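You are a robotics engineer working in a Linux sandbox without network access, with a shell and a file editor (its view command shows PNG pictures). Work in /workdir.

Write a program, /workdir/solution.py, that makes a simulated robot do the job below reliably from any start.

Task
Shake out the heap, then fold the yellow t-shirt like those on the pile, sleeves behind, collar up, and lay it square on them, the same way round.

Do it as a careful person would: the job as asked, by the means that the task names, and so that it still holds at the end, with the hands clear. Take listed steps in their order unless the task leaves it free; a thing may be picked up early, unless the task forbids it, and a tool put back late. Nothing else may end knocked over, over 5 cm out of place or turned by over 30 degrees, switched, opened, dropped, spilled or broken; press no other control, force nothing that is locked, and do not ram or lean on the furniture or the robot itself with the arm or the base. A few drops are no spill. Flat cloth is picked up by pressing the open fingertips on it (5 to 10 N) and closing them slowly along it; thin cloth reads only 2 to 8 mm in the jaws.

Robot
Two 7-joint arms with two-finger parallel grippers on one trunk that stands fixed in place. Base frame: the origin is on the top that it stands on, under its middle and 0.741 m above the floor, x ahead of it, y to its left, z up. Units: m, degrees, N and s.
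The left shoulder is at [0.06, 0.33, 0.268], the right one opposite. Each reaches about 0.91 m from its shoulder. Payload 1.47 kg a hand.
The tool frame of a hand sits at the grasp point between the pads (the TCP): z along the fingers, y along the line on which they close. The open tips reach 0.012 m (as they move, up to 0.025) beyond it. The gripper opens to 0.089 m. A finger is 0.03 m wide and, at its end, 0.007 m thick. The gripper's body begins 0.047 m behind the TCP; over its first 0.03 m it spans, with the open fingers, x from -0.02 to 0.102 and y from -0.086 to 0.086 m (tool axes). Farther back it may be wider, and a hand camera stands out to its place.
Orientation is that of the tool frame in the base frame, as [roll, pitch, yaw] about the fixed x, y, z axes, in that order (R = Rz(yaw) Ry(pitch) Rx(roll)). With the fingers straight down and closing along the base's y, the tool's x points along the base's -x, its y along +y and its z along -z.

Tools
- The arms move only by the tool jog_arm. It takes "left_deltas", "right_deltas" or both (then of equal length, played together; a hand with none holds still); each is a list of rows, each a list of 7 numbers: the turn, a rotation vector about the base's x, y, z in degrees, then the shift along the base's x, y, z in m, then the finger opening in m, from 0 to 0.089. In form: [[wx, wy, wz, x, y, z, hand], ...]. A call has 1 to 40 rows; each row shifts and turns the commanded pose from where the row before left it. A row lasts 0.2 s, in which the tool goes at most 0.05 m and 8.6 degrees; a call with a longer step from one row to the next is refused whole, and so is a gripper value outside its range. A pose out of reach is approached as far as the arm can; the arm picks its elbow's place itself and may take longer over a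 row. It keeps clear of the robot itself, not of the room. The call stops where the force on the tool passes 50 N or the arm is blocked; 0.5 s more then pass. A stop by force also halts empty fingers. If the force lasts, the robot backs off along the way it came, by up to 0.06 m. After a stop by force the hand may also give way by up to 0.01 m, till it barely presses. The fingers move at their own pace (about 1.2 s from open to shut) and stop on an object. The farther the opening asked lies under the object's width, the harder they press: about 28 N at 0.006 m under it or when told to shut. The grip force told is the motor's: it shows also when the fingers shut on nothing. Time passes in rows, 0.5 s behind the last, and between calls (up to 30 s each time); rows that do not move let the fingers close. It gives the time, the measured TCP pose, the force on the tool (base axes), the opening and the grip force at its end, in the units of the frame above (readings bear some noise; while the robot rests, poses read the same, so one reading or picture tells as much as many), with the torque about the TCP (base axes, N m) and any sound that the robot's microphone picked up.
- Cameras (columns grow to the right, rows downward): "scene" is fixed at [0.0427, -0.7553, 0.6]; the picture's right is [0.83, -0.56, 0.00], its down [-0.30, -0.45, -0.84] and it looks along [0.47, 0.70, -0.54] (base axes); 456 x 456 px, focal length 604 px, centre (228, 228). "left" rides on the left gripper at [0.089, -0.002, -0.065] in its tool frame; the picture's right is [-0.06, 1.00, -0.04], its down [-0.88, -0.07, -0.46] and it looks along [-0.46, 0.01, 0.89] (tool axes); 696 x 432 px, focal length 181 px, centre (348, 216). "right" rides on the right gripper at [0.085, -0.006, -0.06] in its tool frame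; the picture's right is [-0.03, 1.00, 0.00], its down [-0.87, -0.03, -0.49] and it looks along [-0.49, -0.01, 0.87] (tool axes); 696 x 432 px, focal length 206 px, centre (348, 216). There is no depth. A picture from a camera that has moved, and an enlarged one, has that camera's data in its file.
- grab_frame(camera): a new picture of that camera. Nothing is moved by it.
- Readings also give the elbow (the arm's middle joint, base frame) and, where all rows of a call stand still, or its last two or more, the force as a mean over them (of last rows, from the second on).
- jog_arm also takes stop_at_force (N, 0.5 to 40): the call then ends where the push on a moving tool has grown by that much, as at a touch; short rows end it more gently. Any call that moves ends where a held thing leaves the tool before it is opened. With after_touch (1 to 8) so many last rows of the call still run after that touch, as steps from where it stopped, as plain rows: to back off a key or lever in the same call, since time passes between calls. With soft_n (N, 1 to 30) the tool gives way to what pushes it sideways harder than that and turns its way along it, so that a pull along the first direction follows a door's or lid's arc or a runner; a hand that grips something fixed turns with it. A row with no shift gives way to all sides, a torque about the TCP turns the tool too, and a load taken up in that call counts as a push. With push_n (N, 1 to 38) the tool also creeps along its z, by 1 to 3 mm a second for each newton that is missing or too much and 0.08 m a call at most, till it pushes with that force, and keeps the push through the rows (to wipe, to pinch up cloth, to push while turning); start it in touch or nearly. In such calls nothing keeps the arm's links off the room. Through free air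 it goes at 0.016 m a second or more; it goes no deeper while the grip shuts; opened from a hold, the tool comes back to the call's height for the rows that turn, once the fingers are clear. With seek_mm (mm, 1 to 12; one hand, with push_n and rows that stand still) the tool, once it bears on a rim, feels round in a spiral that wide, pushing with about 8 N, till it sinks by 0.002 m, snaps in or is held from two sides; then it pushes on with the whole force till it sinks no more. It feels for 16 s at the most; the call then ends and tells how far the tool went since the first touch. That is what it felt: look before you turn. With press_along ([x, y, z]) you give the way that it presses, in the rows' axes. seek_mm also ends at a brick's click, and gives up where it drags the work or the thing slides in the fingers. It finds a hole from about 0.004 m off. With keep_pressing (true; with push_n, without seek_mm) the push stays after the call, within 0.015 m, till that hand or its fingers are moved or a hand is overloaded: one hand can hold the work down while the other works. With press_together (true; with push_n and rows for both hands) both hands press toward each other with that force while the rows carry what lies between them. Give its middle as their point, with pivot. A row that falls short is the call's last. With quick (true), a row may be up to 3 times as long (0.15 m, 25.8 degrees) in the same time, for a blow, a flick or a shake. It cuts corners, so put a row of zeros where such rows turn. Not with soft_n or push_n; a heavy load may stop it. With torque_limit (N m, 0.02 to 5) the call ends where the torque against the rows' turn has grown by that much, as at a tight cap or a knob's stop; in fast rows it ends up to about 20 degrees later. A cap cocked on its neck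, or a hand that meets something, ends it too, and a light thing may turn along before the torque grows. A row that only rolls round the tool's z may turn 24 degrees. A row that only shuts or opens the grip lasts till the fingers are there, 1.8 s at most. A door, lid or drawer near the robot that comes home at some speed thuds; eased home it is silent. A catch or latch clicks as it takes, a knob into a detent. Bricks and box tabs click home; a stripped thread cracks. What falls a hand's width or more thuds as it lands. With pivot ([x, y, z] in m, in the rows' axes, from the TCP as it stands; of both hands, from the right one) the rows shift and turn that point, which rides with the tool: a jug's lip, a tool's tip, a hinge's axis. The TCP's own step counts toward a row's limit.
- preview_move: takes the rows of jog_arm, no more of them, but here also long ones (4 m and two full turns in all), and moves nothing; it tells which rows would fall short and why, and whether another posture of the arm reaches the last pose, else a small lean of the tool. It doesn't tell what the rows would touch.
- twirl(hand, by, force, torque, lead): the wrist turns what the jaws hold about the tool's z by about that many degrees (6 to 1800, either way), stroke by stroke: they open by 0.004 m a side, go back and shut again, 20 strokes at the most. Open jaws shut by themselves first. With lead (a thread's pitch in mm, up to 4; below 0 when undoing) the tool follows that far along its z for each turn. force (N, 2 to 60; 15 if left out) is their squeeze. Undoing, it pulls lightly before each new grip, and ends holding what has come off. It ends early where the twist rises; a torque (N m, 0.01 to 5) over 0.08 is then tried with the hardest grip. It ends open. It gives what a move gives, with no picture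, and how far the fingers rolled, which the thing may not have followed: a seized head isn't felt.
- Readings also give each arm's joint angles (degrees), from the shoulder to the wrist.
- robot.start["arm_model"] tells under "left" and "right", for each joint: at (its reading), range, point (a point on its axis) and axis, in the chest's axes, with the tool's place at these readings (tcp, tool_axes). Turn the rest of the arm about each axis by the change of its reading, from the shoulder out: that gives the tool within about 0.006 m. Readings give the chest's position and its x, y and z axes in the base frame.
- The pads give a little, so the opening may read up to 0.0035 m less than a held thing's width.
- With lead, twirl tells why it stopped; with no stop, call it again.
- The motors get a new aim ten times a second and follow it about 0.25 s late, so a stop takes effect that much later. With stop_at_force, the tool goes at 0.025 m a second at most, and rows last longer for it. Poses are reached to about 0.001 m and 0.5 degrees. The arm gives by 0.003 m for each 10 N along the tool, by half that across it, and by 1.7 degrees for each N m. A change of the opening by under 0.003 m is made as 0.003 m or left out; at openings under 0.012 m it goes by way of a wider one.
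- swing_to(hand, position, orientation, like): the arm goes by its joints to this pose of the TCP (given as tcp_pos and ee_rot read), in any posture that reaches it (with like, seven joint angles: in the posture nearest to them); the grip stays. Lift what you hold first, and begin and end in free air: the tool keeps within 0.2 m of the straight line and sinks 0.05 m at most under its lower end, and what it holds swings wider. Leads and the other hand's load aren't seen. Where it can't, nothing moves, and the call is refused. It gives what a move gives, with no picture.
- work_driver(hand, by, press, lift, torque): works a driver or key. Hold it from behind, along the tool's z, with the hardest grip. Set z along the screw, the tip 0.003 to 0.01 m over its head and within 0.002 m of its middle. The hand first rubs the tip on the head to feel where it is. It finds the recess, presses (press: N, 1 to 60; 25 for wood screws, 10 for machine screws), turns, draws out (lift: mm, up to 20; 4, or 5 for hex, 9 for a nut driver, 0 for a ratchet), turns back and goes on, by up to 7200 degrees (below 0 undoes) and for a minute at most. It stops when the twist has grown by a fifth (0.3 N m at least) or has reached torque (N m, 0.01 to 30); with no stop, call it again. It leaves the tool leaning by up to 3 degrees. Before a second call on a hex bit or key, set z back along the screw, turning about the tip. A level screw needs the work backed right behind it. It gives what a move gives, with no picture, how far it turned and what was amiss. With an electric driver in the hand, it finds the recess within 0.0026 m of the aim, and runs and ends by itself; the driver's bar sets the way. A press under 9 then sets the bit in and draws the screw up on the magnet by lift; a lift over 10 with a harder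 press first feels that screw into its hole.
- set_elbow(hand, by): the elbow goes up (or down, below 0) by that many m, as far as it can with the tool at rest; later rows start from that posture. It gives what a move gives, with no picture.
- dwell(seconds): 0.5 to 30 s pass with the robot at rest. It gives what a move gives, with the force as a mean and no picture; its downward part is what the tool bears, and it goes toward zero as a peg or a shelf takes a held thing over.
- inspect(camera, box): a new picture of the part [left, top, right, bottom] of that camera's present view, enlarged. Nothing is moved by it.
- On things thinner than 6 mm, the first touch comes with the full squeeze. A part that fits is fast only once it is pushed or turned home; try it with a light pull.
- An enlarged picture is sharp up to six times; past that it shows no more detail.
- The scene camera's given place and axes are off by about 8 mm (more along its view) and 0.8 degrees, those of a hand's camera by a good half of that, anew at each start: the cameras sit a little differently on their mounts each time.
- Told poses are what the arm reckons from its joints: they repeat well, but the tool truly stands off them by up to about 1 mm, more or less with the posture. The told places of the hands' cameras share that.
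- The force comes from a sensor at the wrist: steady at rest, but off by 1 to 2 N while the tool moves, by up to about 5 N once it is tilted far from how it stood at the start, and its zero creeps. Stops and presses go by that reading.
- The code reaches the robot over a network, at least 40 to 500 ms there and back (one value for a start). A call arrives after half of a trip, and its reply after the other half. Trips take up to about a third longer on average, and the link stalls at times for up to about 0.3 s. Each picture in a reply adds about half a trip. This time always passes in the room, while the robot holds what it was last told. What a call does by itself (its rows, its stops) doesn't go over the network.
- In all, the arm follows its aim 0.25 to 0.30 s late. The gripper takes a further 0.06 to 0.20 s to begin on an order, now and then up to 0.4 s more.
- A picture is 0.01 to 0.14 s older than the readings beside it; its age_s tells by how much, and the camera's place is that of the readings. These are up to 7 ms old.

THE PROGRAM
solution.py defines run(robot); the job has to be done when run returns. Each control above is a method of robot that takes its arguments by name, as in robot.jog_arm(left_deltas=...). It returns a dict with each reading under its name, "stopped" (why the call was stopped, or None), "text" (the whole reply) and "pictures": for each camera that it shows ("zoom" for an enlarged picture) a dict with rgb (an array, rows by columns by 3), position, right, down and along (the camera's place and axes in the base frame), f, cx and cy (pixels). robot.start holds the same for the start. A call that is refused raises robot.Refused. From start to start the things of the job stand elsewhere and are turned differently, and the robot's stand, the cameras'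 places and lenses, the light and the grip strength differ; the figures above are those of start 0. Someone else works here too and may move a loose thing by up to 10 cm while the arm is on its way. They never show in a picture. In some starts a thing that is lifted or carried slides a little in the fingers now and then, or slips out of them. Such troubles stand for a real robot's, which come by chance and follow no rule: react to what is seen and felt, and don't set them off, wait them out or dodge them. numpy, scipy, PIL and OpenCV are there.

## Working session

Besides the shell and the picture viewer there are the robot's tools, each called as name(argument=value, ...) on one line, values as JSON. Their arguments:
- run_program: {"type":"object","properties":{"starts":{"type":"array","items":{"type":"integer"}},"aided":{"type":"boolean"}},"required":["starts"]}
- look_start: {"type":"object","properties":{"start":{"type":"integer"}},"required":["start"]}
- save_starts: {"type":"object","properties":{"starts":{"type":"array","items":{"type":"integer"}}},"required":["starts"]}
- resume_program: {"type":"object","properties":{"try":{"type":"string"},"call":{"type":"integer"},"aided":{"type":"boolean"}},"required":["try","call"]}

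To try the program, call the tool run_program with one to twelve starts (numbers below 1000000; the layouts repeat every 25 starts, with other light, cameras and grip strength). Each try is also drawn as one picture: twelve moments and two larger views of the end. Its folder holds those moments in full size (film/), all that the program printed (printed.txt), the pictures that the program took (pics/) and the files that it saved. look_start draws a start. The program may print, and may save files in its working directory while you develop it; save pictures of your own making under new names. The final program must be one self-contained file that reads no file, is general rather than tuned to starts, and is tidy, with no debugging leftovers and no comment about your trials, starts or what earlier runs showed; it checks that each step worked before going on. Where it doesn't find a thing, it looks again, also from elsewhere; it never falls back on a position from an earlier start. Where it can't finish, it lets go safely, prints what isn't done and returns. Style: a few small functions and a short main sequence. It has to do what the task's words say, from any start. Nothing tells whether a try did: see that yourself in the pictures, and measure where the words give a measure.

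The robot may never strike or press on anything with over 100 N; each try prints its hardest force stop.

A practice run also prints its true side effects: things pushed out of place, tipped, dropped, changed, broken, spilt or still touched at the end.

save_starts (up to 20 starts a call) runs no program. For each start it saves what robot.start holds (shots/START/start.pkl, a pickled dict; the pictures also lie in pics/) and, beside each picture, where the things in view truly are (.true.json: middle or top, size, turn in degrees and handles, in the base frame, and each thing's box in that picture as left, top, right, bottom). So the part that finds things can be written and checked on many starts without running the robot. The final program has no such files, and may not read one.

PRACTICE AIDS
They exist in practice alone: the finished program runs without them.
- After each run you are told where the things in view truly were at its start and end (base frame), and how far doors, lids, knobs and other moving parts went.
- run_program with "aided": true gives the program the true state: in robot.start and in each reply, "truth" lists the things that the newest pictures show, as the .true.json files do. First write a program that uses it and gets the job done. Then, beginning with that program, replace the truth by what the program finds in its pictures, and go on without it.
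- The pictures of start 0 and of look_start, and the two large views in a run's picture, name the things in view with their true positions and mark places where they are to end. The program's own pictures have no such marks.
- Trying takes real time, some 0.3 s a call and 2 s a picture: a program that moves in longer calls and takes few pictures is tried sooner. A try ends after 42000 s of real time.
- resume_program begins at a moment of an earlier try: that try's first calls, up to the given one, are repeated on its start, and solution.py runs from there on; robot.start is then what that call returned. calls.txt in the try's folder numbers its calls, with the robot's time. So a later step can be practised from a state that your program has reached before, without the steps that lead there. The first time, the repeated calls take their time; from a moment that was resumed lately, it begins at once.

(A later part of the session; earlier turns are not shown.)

```bash
cd /workdir && ls dev && wc -l solution.py dev/*.py
```

```text
b.sh
base.py
cam.py
core.py
dbg.py
dbg2.py
e.py
hold.py
job.py
job_aided.py
layouts.pkl
m.py
mask.py
mk.sh
mkset.py
o.py
prn.py
see.py
shape.py
stub.py
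t1.py
t10.py
t11.py
t12.py
t13.py
t14.py
t15.py
t16.py
t17.py
t2.py
t3.py
t4.py
t5.py
t6.py
t7.py
t8.py
t9.py
table.py
tables.pkl
u.py
x1.py
x2.py
x3.py
x4.py
x5.py
xh.py
   944 solution.py
   124 dev/base.py
    82 dev/cam.py
   233 dev/core.py
    21 dev/dbg.py
    35 dev/dbg2.py
    16 dev/e.py
    27 dev/hold.py
   267 dev/job.py
   244 dev/job_aided.py
    18 dev/m.py
    38 dev/mask.py
    30 dev/mkset.py
    24 dev/o.py
    31 dev/prn.py
   118 dev/see.py
    57 dev/shape.py
    78 dev/stub.py
    17 dev/t1.py
    24 dev/t10.py
    26 dev/t11.py
    17 dev/t12.py
    26 dev/t13.py
    12 dev/t14.py
    26 dev/t15.py
    16 dev/t16.py
    17 dev/t17.py
    12 dev/t2.py
    31 dev/t3.py
    23 dev/t4.py
    16 dev/t5.py
    15 dev/t6.py
    17 dev/t7.py
    27 dev/t8.py
    44 dev/t9.py
    35 dev/table.py
    20 dev/u.py
   151 dev/x1.py
    23 dev/x2.py
    26 dev/x3.py
    33 dev/x4.py
    25 dev/x5.py
    91 dev/xh.py
  3157 total
```

```bash
cd /workdir && cat dev/core.py dev/hold.py
```

```text
"""Shake out a heaped t-shirt, fold it like those on the pile and lay it on them."""
import itertools

import cv2
import numpy as np
from scipy import ndimage, optimize, spatial
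from scipy.spatial.transform import Rotation

HANDS = ("left", "right")
BASE = {"left": np.array([0.06, 0.33]), "right": np.array([0.06, -0.33])}
SHOULDER_Z, UPPER_ARM, FOREARM = 0.268, 0.298, 0.351
TOOL, WRIST_OFFSET, TIP = 0.271, 0.076, 0.024   # wrist to fingertips, wrist to tool axis, TCP to fingertips
WRIST_REACH = 0.63
OPEN = 0.089

# The shirts. Their points are given along them from the hem, across them from the middle, and upward.
WIDTH, LENGTH = 0.32, 0.435
PRINT_SIZE, PRINT_ON_SHIRT, PRINT_ON_PILE = 0.092, np.array([0.283, 0]), np.array([-0.043, 0.002])
PILE_HALF, PILE_HEIGHT = np.array([0.113, 0.093]), 0.032


class Failed(Exception):
    """A step that cannot be done."""


# ---------------------------------------------------------------- geometry

def wrap(angle):
    return (angle + 180) % 360 - 180


def bearing(v):
    v = np.asarray(v)
    return np.degrees(np.arctan2(v[..., 1], v[..., 0]))


def unit(angle):
    return np.stack([np.cos(np.radians(angle)), np.sin(np.radians(angle))], -1)


def norm(v):
    return np.linalg.norm(v, axis=-1)


def at_height(xy, z):
    xy = np.asarray(xy, float)[..., :2]
    return np.concatenate([xy, np.broadcast_to(z, xy.shape[:-1])[..., None]], -1)


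def placed(points, frame):
    """Points (along, across[, height]) of one or many frames (x, y, angle), in the base frame."""
    points, frame = np.asarray(points, float), np.asarray(frame, float)
    frame = frame.reshape(frame.shape[:-1] + (1,) * (points.ndim - 1) + (3,))
    xy = frame[..., :2] + points[..., :1] * unit(frame[..., 2]) + points[..., 1:2] * unit(frame[..., 2] + 90)
    return at_height(xy, points[..., 2]) if points.shape[-1] == 3 else xy


def local(points, frame):
    return (np.asarray(points)[..., :2] - frame[:2]) @ np.stack([unit(frame[2]), unit(frame[2] + 90)], 1)


# ---------------------------------------------------------------- what the arms can reach

def azimuth(hand, tip):
    return bearing(np.asarray(tip)[..., :2] - BASE[hand])


def lean_for(hand, tip, wish=0):
    """The outward lean of the fingers nearest to the wish: far points need much, near ones less than none."""
    out, up = norm(tip[..., :2] - BASE[hand]), tip[..., 2] - SHOULDER_Z
    far, link = np.hypot(out, up), np.hypot(TOOL, WRIST_OFFSET)
    slack = np.arccos(np.clip((far ** 2 + link ** 2 - WRIST_REACH ** 2) / (2 * far * link), -1, 1))
    outward = np.degrees(np.arctan2(out, -up) - np.arctan2(WRIST_OFFSET, TOOL) - slack)
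    return np.clip(wish, outward, 220 * (out - np.interp(tip[..., 2], [0.02, 0.14], [0.215, 0.13])))


BALL_RADII = np.array([0.025, 0.055, 0.05, 0.055, 0.06, 0.055, 0.06, 0.07, 0.08, 0.07, 0.07])


def arm_balls(hand, tip):
    """Centres of balls that cover the arm from fingers to foot, and by how much it falls short."""
    out = norm(tip[..., :2] - BASE[hand])
    lean = lean_for(hand, tip)
    end, back = np.stack([out, tip[..., 2] - SHOULDER_Z], -1), unit(90 + lean)
    wrist = end + TOOL * back - WRIST_OFFSET * unit(lean)
    far = norm(wrist)
    bend = np.arccos(np.clip((far ** 2 + UPPER_ARM ** 2 - FOREARM ** 2) / (2 * far * UPPER_ARM), -1, 1))
    elbow = UPPER_ARM * unit(bearing(wrist) + np.degrees(bend))
    flat = np.stack([end + d * back for d in (0.03, 0.1, 0.18, 0.26)]
                    + [wrist + f * (elbow - wrist) for f in (0, 0.25, 0.5, 0.75, 1)]
                    + [0 * wrist, 0 * wrist - [0, 0.16]], -2)
    xy = BASE[hand] + flat[..., :1] * unit(azimuth(hand, tip))[..., None, :]
    return at_height(xy, flat[..., 1] + SHOULDER_Z), np.maximum(far - WRIST_REACH, 0)


def room(tips):
    """The least gap between the arms, and to the trunk, with the fingertips at these points; below 0 out of reach."""
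    balls = {hand: arm_balls(hand, tip) for hand, tip in tips.items()}
    gaps = [np.where(short > 0.003, -short, (norm(b[..., :2]) - BALL_RADII - 0.04).min(-1))
            for b, short in balls.values()]
    if len(balls) == 2:
        apart = norm(balls["left"][0][..., :, None, :] - balls["right"][0][..., None, :, :])
        gaps.append((apart - BALL_RADII[:, None] - BALL_RADII).min((-1, -2)))
    return np.min(gaps, 0)


def strain(paths, pinch=True):
    """How awkward fingertip paths (..., point, xyz) are for the arms; they cannot be done from about 1 on."""
    cost = (np.maximum(0.06 - room(paths).min(-1), 0) / 0.06) ** 2
    for hand, path in paths.items():
        lean = np.abs(lean_for(hand, path))
        cost = cost + pinch * (lean[..., 0] / 20) ** 2 + (lean[..., -1] / 60) ** 2 + (lean.max(-1) / 150) ** 2
    return cost


def shared_out(paths, pinch=True):
    """Gives one or two paths to the hands that do them best; returns them by hand, and the strain."""
    options = [dict(zip(hands, paths)) for hands in (HANDS, HANDS[::-1])]
    best = min(options, key=lambda option: strain(option, pinch))
    return best, strain(best, pinch)


def tilting(tilt):
    """The rotation that takes downward fingers toward a level vector, by its length in degrees."""
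    return Rotation.from_rotvec(at_height(tilt[..., ::-1] * [1, -1], 0), degrees=True)


def tilt_for(hand, poses):
    """The tilts that the poses wish for, changed as far as the arm needs."""
    out = unit(azimuth(hand, poses))
    wish = (poses[:, 4:] * out).sum(1)
    return poses[:, 4:] + out * (lean_for(hand, poses, wish) - wish)[:, None]


# ---------------------------------------------------------------- moving

class Arms:
    """Moves the hands. A pose is the fingertips' x, y, z, the bearing of the camera and the wished tilt (x, y)."""

    def __init__(self, robot):
        self.robot, self.reading = robot, robot.start
        self.opening = dict.fromkeys(HANDS, OPEN)

    def tcp(self, hand):
        return (np.array(self.reading[hand + "_tcp_pos"]),
                Rotation.from_euler("xyz", self.reading[hand + "_ee_rot"], degrees=True))

    def pose(self, hand):
        position, rotation = self.tcp(hand)
        along = rotation.apply([0, 0, 1])
        tilt = unit(bearing(along)) * bearing([-along[2], norm(along[:2])])
        return np.r_[position + TIP * along, bearing((tilting(tilt).inv() * rotation).apply([1, 0, 0])), tilt]

    def jog(self, rows, **options):
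        """Plays rows of turns and shifts; tells whether all of them ran."""
        for first in range(0, len(next(iter(rows.values()))), 40):
            deltas = {hand + "_deltas": [[*map(float, row), self.opening[hand]][:7] for row in part[first:first + 40]]
                      for hand, part in rows.items()}
            self.reading = self.robot.jog_arm(**deltas, **options)
            if self.reading["stopped"] or "out of reach" in self.reading["text"]:
                return False
        return True

    def move(self, ways, step=0.04, ease=True, **options):
        """Takes the hands through their poses together, by at most step metres a row."""
        turn = 20 if options.get("quick") else 7.5
        ways = {hand: np.vstack([self.pose(hand), way]) for hand, way in ways.items()}
        for way in ways.values():
            way[:, 3] = np.unwrap(way[:, 3], period=360)
        last = len(way) - 1

        def rows_at(times, hand):
            poses = np.stack([np.interp(times, np.arange(last + 1), column) for column in ways[hand].T], -1)
            upright = Rotation.from_euler("xz", np.c_[np.full(len(poses), 180), poses[:, 3]], degrees=True)
            tips, turns = poses[:, :3], tilting(tilt_for(hand, poses)) * upright
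            askew = (self.tcp(hand)[1] * turns[0].inv()).as_rotvec()
            turns = Rotation.from_rotvec(np.maximum(1 - times, 0)[:, None] * askew) * turns
            return np.hstack([(turns[1:] * turns[:-1].inv()).as_rotvec(degrees=True),
                              np.diff(tips - TIP * turns.apply([0, 0, 1]), axis=0)])

        fine = np.linspace(0, last, 60 * last + 1)
        effort = np.max([np.maximum(norm(rows[:, :3]) / turn, norm(rows[:, 3:]) / step)
                         for rows in (rows_at(fine, hand) for hand in ways)], 0)
        effort = np.r_[0, np.cumsum(effort + 1e-9)]
        pace = np.ones(int(np.ceil(effort[-1])))
        if ease:
            pace = np.convolve(pace, [1, 1, 1])
        times = np.interp(np.r_[0, np.cumsum(pace)] / pace.sum() * effort[-1], effort, fine)
        return self.jog({hand: rows_at(times, hand) for hand in ways}, **options)

    def travel(self, goals):
        """Takes empty hands to their poses: up, across by a way that keeps the arms apart, and down."""
        now = {hand: self.pose(hand) for hand in HANDS}
        goals = {**now, **goals}

        def way(hand, tucked):
            ends = np.array([now[hand], goals[hand]])
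            ends[:, 2] = np.maximum(ends[:, 2], 0.16)
            poses = np.linspace(*ends, 9)
            if tucked:
                out = np.interp(np.arange(9), [0, 2, 6, 8], np.repeat(azimuth(hand, ends), 2))
                far = np.interp(np.arange(9), [0, 2, 6, 8], np.insert(norm(ends[:, :2] - BASE[hand]), 1, [0.24, 0.24]))
            else:
                out, far = np.linspace(*azimuth(hand, ends), 9), np.linspace(*norm(ends[:, :2] - BASE[hand]), 9)
            poses[:, :2] = BASE[hand] + far[:, None] * unit(out)
            poses[:, 3] = out + np.linspace(*wrap(ends[:, 3] - azimuth(hand, ends)), 9)
            return poses

        options = [{"left": way("left", a), "right": way("right", b)} for a, b in ((0, 0), (1, 0), (0, 1), (1, 1))]
        best = max(options, key=lambda ways: min(room({h: w[1:-1, :3] for h, w in ways.items()}).min(), 0.06))
        if not self.move(best, step=0.1, ease=False, quick=True):
            self.unwind()
            self.move({hand: way[-1] for hand, way in best.items()})
        self.unwind()

    def unwind(self):
        """Brings elbows that have wandered sideways back over their arms."""
        for hand in HANDS:
            joints, pose = self.reading[hand + "_joint angles"], self.pose(hand)
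            if max(abs(joints[2]), abs(joints[4])) > 20:
                out, sign = azimuth(hand, pose), np.sign(BASE[hand][1])
                like = [-sign * out, 0, 0, 100, 0, 80, sign * wrap(pose[3] - out)]
                try:
                    self.reading = self.robot.swing_to(hand=hand, position=self.reading[hand + "_tcp_pos"],
                                                       orientation=self.reading[hand + "_ee_rot"], like=[*map(float, like)])
                except self.robot.Refused:
                    continue

    def shift(self, hands, by, rows=1, **options):
        return self.jog({hand: [np.r_[0, 0, 0, np.divide(by, rows)]] * rows for hand in hands}, **options)

    def holds(self, hands):
        return all(self.reading[hand + "_width"] > 0.0008 for hand in hands)

    def press(self, hands, force):
        """Lets the fingertips sink till they bear on what is under them."""
        for rows in (3, 4, 6, 10, 10):
            self.shift(hands, [0, 0, 0], rows, push_n=force)
            if all(self.reading[hand + "_wrist_force"][2] > 0.6 * force for hand in hands):
                break

    def pinch(self, poses, opening):
        """Presses the open fingertips on the cloth at these poses and closes them slowly."""
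        self.opening.update(dict.fromkeys(poses, opening))
        self.travel(poses)
        if not self.move({hand: pose + [0, 0, 0.006, 0, 0, 0] for hand, pose in poses.items()}):
            raise Failed("the hands do not get down to the cloth")
        self.press(poses, 7)
        self.opening.update(dict.fromkeys(poses, 0.0))
        widths = np.r_[np.arange(opening - 0.005, 0.012, -0.005), 0, 0]
        self.jog(dict.fromkeys(poses, [[0, 0, 0.3 * (-1) ** k, 0, 0, 0, w] for k, w in enumerate(widths)]), push_n=7)

    def carry(self, ways, step=0.035, **options):
        if not (self.move(ways, step, **options) and self.holds(ways)):
            raise Failed("the shirt slipped or the arms were stopped")

    def release(self, hands):
        self.opening.update(dict.fromkeys(hands, 0.035))
        self.jog({hand: [np.r_[0, 0, 0, self.tcp(hand)[1].apply([0, 0, -back])] for back in [0.002] * 4 + [0.03] * 2]
                  for hand in hands})
```

```bash
cd /workdir && cat dev/job.py
```

```text
# ---------------------------------------------------------------- ways of two hands

HALF_OUTLINE = np.array([[0, 0], [0, .08], [0, .16], [.09, .16], [.18, .16], [.26, .16], [.26, .195], [.33, .2],
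                         [.39, .16], [.435, .055], [.425, 0]])
OUTLINE = np.vstack([HALF_OUTLINE, HALF_OUTLINE[-2:0:-1] * [1, -1]])
HEM_GRIP = np.array([0.014, 0.149])
CREASE = np.array([[0.023, 0.078, 0.155], [0.403, 0.075, 0.185]])
MIDDLE_SPAN = 0.134
LIFTING = np.array([[0.21, 0, 0.006], [0.21, 0, 0.15], [0.21, 0, 0.29]])
STACKING = np.array([[-0.135, 0, 0.235], [-0.105, 0, 0.19], [0.06, 0, 0.045], [0.088, 0, 0.025]])
LAYING = np.array([[0.47, 0, 0.46], [0.38, 0, 0.4], [0.05, 0, 0.045], [0.01, 0, 0.008]])
SHORT_LAYING = np.array([[0.36, 0, 0.36], [0.3, 0, 0.29], [0.05, 0, 0.045], [0.01, 0, 0.012]])


def between(middles, line, span):
    """Both hands' fingertips, a span apart round these middles; line is the bearing from right to left."""
    half = at_height(np.asarray(span)[..., None] / 2 * unit(line), 0)
    return {"left": middles + half, "right": middles - half}


def abreast(path, frames, sign, span):
    """Both hands beside a path given in a frame; with sign 1 the left hand is on the frame's left."""
    return between(placed(path, frames), frames[..., 2:] + 90 * sign, span)


def on_both_sides(point, frames, sign):
    return abreast([[point[0], 0, 0]], frames, sign, 2 * point[1])


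def side_fold(frames, side):
    """The paths on which the ends of a crease are raised till the side hangs free, and laid down on top of it."""
    swing = np.array([[0, 0, 0], [0, -0.3, 0.47], [0, -0.95, 1], [0, -0.42, 0.5], [0, -0.09, 0.16], [0, 0.01, 0.06]])
    return [placed(([along, across, 0] + up * swing) * [1, side, 1], frames) for along, across, up in CREASE]


def joined(*paths):
    """Two-hand paths, linked by moves in which the line between the hands turns without the arms crossing."""
    whole = paths[0]
    for path in paths[1:]:
        ends = [(p["left"][k], p["right"][k]) for p, k in ((whole, -1), (path, 0))]
        link = np.linspace(*[[*(a + b) / 2, 90 + wrap(bearing(a - b) - 90), norm(a - b)] for a, b in ends], 6)[1:-1]
        link = between(link[:, :3], link[:, 3], link[:, 4])
        whole = {hand: np.vstack([whole[hand], link[hand], path[hand]]) for hand in HANDS}
    return whole


def posed(paths):
    """Poses for two paths: jaws closing square to the line between the hands, unless they would not be level."""
    line = paths["left"] - paths["right"]
    options = []
    for hand in HANDS:
        out, lean = azimuth(hand, paths[hand]), lean_for(hand, paths[hand][0])
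        options.append([])
        for turn in range(0, 360, 15):
            roll = np.unwrap(wrap(bearing(line) + turn - out), period=360)
            cost = unit(turn)[1] ** 2 + (lean * unit(roll[0])[1] / 6) ** 2 + (np.abs(roll).max() / 165) ** 12
            options[-1].append((cost, np.c_[paths[hand], out + roll, 0 * out, 0 * out]))

    def cost_of(left, right):
        gap = np.min([norm(left[1][:, :2] + a * unit(left[1][:, 3]) - right[1][:, :2] - b * unit(right[1][:, 3]))
                      for a, b in ((0, 0.09), (0.09, 0), (0.09, 0.09))])
        return left[0] + right[0] + 100 * max(0.115 - gap, 0)

    best = min(itertools.product(*options), key=lambda both: cost_of(*both))
    return {hand: option[1] for hand, option in zip(HANDS, best)}


def part(ways, which):
    return {hand: way[which] for hand, way in ways.items()}


def best_place(bench, laying, sign, span, afterwards):
    """The frame at which a hanging sheet is best laid down, given what is to be done with it there, and its cost."""
    frames = np.stack(np.meshgrid(np.arange(0.1, 0.66, 0.015), np.arange(-0.5, 0.5, 0.015), np.arange(-180, 180, 7.5)), -1)
    frames = frames[bench.free(frames[..., :2]) > 0.12]
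    frames[:, :2] -= 0.22 * unit(frames[:, 2])
    free = bench.free(placed(np.vstack([OUTLINE * [laying[0, 0] / LAYING[0, 0], 1], [[0, span / 2], [0, -span / 2]]]), frames)).min(-1)
    roomy = np.argsort(-free)[:4000]
    frames, free = frames[roomy], free[roomy]
    cost = strain(abreast(laying, frames, sign, span), pinch=False)
    cost += afterwards(frames) + (np.maximum(0.025 - free, 0) / (0.03 if afterwards is to_fold else 0.06)) ** 2
    return frames[cost.argmin()], cost.min()


def to_open(frames):
    return strain(on_both_sides([0.29, 0.17], frames, -1))


def to_change_hands(frames):
    return sum(strain(on_both_sides(HEM_GRIP, frames, sign)) for sign in (1, -1))


def to_fold(frames):
    sides = [np.min([strain(dict(zip(hands, side_fold(frames, side)))) for hands in (HANDS, HANDS[::-1])], 0)
             for side in (1, -1)]
    return sum(sides) + 2 * strain(abreast(LIFTING, frames, -1, MIDDLE_SPAN))


# ---------------------------------------------------------------- the job

def grip(arms, ways, opening, inward, thickness=0.0008):
    """Pinches the cloth where the ways begin; a hand that gets too little of it tries again farther in."""
    poses = {hand: way[0] + [0, 0, 0.005, 0, 0, 0] for hand, way in ways.items()}
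    for _ in range(2):
        arms.pinch(poses, opening)
        if arms.holds(poses, thickness):
            return
        for hand, pose in poses.items():
            pose[:2] += (not arms.holds([hand], thickness)) * 0.008 * unit(bearing(inward - pose[:2]))
        arms.release(poses)
    raise Failed("the fingers do not get hold of the cloth")


def stretch(arms, most):
    """Draws the hands apart till the cloth between them is taut; returns their span."""
    def span_and_pull():
        line = arms.pose("left")[:3] - arms.pose("right")[:3]
        pull = np.subtract(arms.reading["right_wrist_force"], arms.reading["left_wrist_force"]) / 2
        return norm(line), line / norm(line), pull @ line / norm(line)

    arms.shift(HANDS, [0, 0, 0], 3)
    span, line, slack = span_and_pull()
    pull = slack
    while span < most and pull - slack < 0.7:
        arms.jog({hand: [np.r_[0, 0, 0, sign * (0.03 if span < 0.32 else 0.013) * line]] + [np.zeros(6)] * 3 for hand, sign in zip(HANDS, (1, -1))})
        if not arms.holds(HANDS):
            raise Failed("the shirt slipped")
        span, line, pull = span_and_pull()
    return span


def shake(arms):
    arms.jog(dict.fromkeys(HANDS, [[0, 0, 0, 0, 0, up] for up in (-0.07, 0, 0.07, 0) * 2]), quick=True)


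def shake_and_lay(arms, bench, picks, inward, laying, frame, sign, most=0.0):
    """Lifts the shirt by two points, shakes it and draws it down onto the table so that it trails along the frame."""
    span = norm(picks["left"][0] - picks["right"][0])
    paths = joined({hand: tip + [[0, 0, 0], [0, 0, 0.15]] for hand, tip in picks.items()},
                   between(at_height([bench.middle], 0.52), 90, span), abreast(laying, frame, sign, span))
    ways = posed({hand: path + [0, 0, bench.z] for hand, path in paths.items()})
    grip(arms, ways, 0.04 if most else 0.032, inward)
    felt = min(arms.pose(hand)[2] for hand in HANDS) - 0.003
    arms.carry(part(ways, np.s_[1:7]), 0.045)
    if most:
        apart = (paths["left"] - paths["right"]) * (stretch(arms, most) / span - 1) / 2
        ways["left"][:, :3] += apart
        ways["right"][:, :3] -= apart
    shake(arms)
    arms.carry(part(ways, np.s_[7:12]))
    arms.shift(HANDS, [0, 0, 0], 3)
    arms.carry(part(ways, np.s_[12:]))
    arms.release(HANDS)
    bench.z = min(felt, bench.z + 0.004)


def put_down(arms, bench):
    """Lets go of the shirt; if it hangs from a hand, after drawing it down along the middle of the table."""
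    for hand, other in (HANDS[::-1], HANDS):
        if arms.holds([hand]):
            arms.release([other])
            path = at_height(bench.middle, bench.z) + [[0, 0, 0.55], [0.13, 0, 0.5], [-0.15, 0, 0.03]]
            ways = {hand: np.vstack([at_height(arms.pose(hand), 0.55), path]),
                    other: np.tile(at_height(BASE[other] + [0.3, 0.7 * BASE[other][1]], 0.4), (4, 1))}
            arms.move({h: np.c_[way, azimuth(h, way), np.zeros((4, 2))] for h, way in ways.items()})
    arms.release(HANDS)


def open_out(arms, bench, cells, used):
    """Shakes a heap out by two far corners; returns where they were laid down."""
    picks, _ = shared_out(at_height(far_corners(cells, used), 0)[:, None])
    laying = LAYING if used else SHORT_LAYING
    frame, _ = best_place(bench, laying, -1, 0.42, to_open)
    shake_and_lay(arms, bench, picks, cells.mean(0), laying, frame, -1, most=0.46)
    return [arms.pose(hand)[:2] for hand in HANDS]


def lay_by_hem(arms, bench, cells, hem, face_up):
    """Shakes the shirt by its hem and lays it face up for folding, or first so that the hands can change corners."""
    picks = {sign: {hand: hem_corner(cells, hem, side * sign)[None] for hand, side in zip(HANDS, (1, -1))}
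             for sign in (1, -1)}
    sign, laid, afterwards = -1 if face_up else 1, -1, to_fold
    if face_up is None or strain(picks[sign]) > 1:
        sign, laid, afterwards = min(picks, key=lambda s: strain(picks[s])), 1, to_change_hands
    frame, _ = best_place(bench, LAYING, laid, 2 * HEM_GRIP[1], afterwards)
    shake_and_lay(arms, bench, picks[sign], cells.mean(0), LAYING, frame, laid)
    return placed([LENGTH / 2, 0], frame)


def spread_out(arms, bench):
    """Shakes the shirt out till it lies flat and face up where it can be folded; returns the frame of its hem."""
    expected, used = bench.middle, []
    for _ in range(9):
        cells = bench.shirt(expected)
        hem = find_hem(cells)
        if hem is None:
            expected, used = bench.middle, open_out(arms, bench, cells, used)
            continue
        length = min(edge(cells, hem, [0.2, side * CREASE[1, 1]], 0, 0.03)[0] for side in (1, -1))
        width = -np.diff(side_edges(cells, hem, [0.05, 0.12, 0.2]), axis=0).max()
        mark = bench.print_near(np.r_[placed(PRINT_ON_SHIRT, hem), hem[2]], bench.z + 0.004, 0.05)
        face_up = mark is not None if length > 0.8 * LENGTH else None
        if face_up and length > 0.94 * LENGTH and width > 0.96 * WIDTH and to_fold(hem) < 4:
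            return centred(cells, hem, [0.05, 0.12, 0.2])
        expected = lay_by_hem(arms, bench, cells, hem, face_up)
    raise Failed("the shirt does not come to lie flat")


def fold_side(arms, bench, frame, side):
    """Folds one side with its sleeve behind the body; returns the points that the shirt then covers."""
    ways = posed(shared_out([path + [0, 0, bench.z] for path in side_fold(frame, side)])[0])
    middle = placed([LENGTH / 2, 0], frame)
    grip(arms, ways, 0.03, middle)
    arms.carry(part(ways, np.s_[1:]), 0.03)
    arms.release(HANDS)
    cells = bench.shirt(middle)
    reach = [side * edge(cells, frame, [along, 0], 90 * side)[1] for along in np.arange(0.04, 0.38, 0.04)]
    if np.abs(reach - PILE_HALF[1]).max() > 0.028:
        raise Failed("a side did not fold behind")
    return cells


def side_by_side(paths):
    """Poses for hands that are close together: turned alike, and leaning apart."""
    line = bearing(paths["left"] - paths["right"])
    heading = min(line, line + 180, key=lambda h: max(np.abs(wrap(h - azimuth(*way))).max() for way in paths.items()))
    left = np.c_[paths["left"], heading, -10 * unit(line)]
    return {"left": left, "right": np.c_[paths["right"], heading, tilt_for("left", left) + 20 * unit(line)]}


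def lay_on_pile(arms, bench, strip):
    """Lifts the strip by its middle, so that it hangs doubled, and lays it on the pile, collar first."""
    pile = bench.pile + [0, 0, 180]
    ways = side_by_side(joined(abreast(LIFTING + [0, 0, bench.z], strip, -1, MIDDLE_SPAN),
                               abreast(STACKING + [0, 0, bench.pile_z], pile, 1, MIDDLE_SPAN)))
    for way in ways.values():
        way[-2:, 4:] -= 25 * unit(pile[2])
    grip(arms, ways, 0.07, placed(LIFTING[0, :2], strip), thickness=0.0055)
    arms.carry(part(ways, np.s_[1:8]), 0.03)
    arms.shift(HANDS, [0, 0, 0], 3)
    arms.carry(part(ways, np.s_[8:]), 0.03)
    arms.release(HANDS)


def check_pile(bench):
    """Makes sure that the shirt lies square on the pile, with nothing sticking out."""
    bench.stand_round(bench.pile, 0.45, 25)
    wanted = np.r_[placed(PRINT_ON_PILE, bench.pile), bench.pile[2]]
    mark = bench.print_near(wanted, bench.pile_z + 0.035, 0.06)
    cells = bench.cloth(bench.pile, 0.22, bench.pile_z + 0.012, bench.on_table)
    report(bench, wanted, mark, cells)


def run(robot):
    arms = Arms(robot)
    bench = Bench(arms)
    try:
        frame = spread_out(arms, bench)
        fold_side(arms, bench, frame, 1)
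        cells = fold_side(arms, bench, frame, -1)
        lay_on_pile(arms, bench, centred(cells, frame, [0.05, 0.15, 0.21, 0.27, 0.36]))
        check_pile(bench)
    except Failed as why:
        print(why)
        put_down(arms, bench)
```

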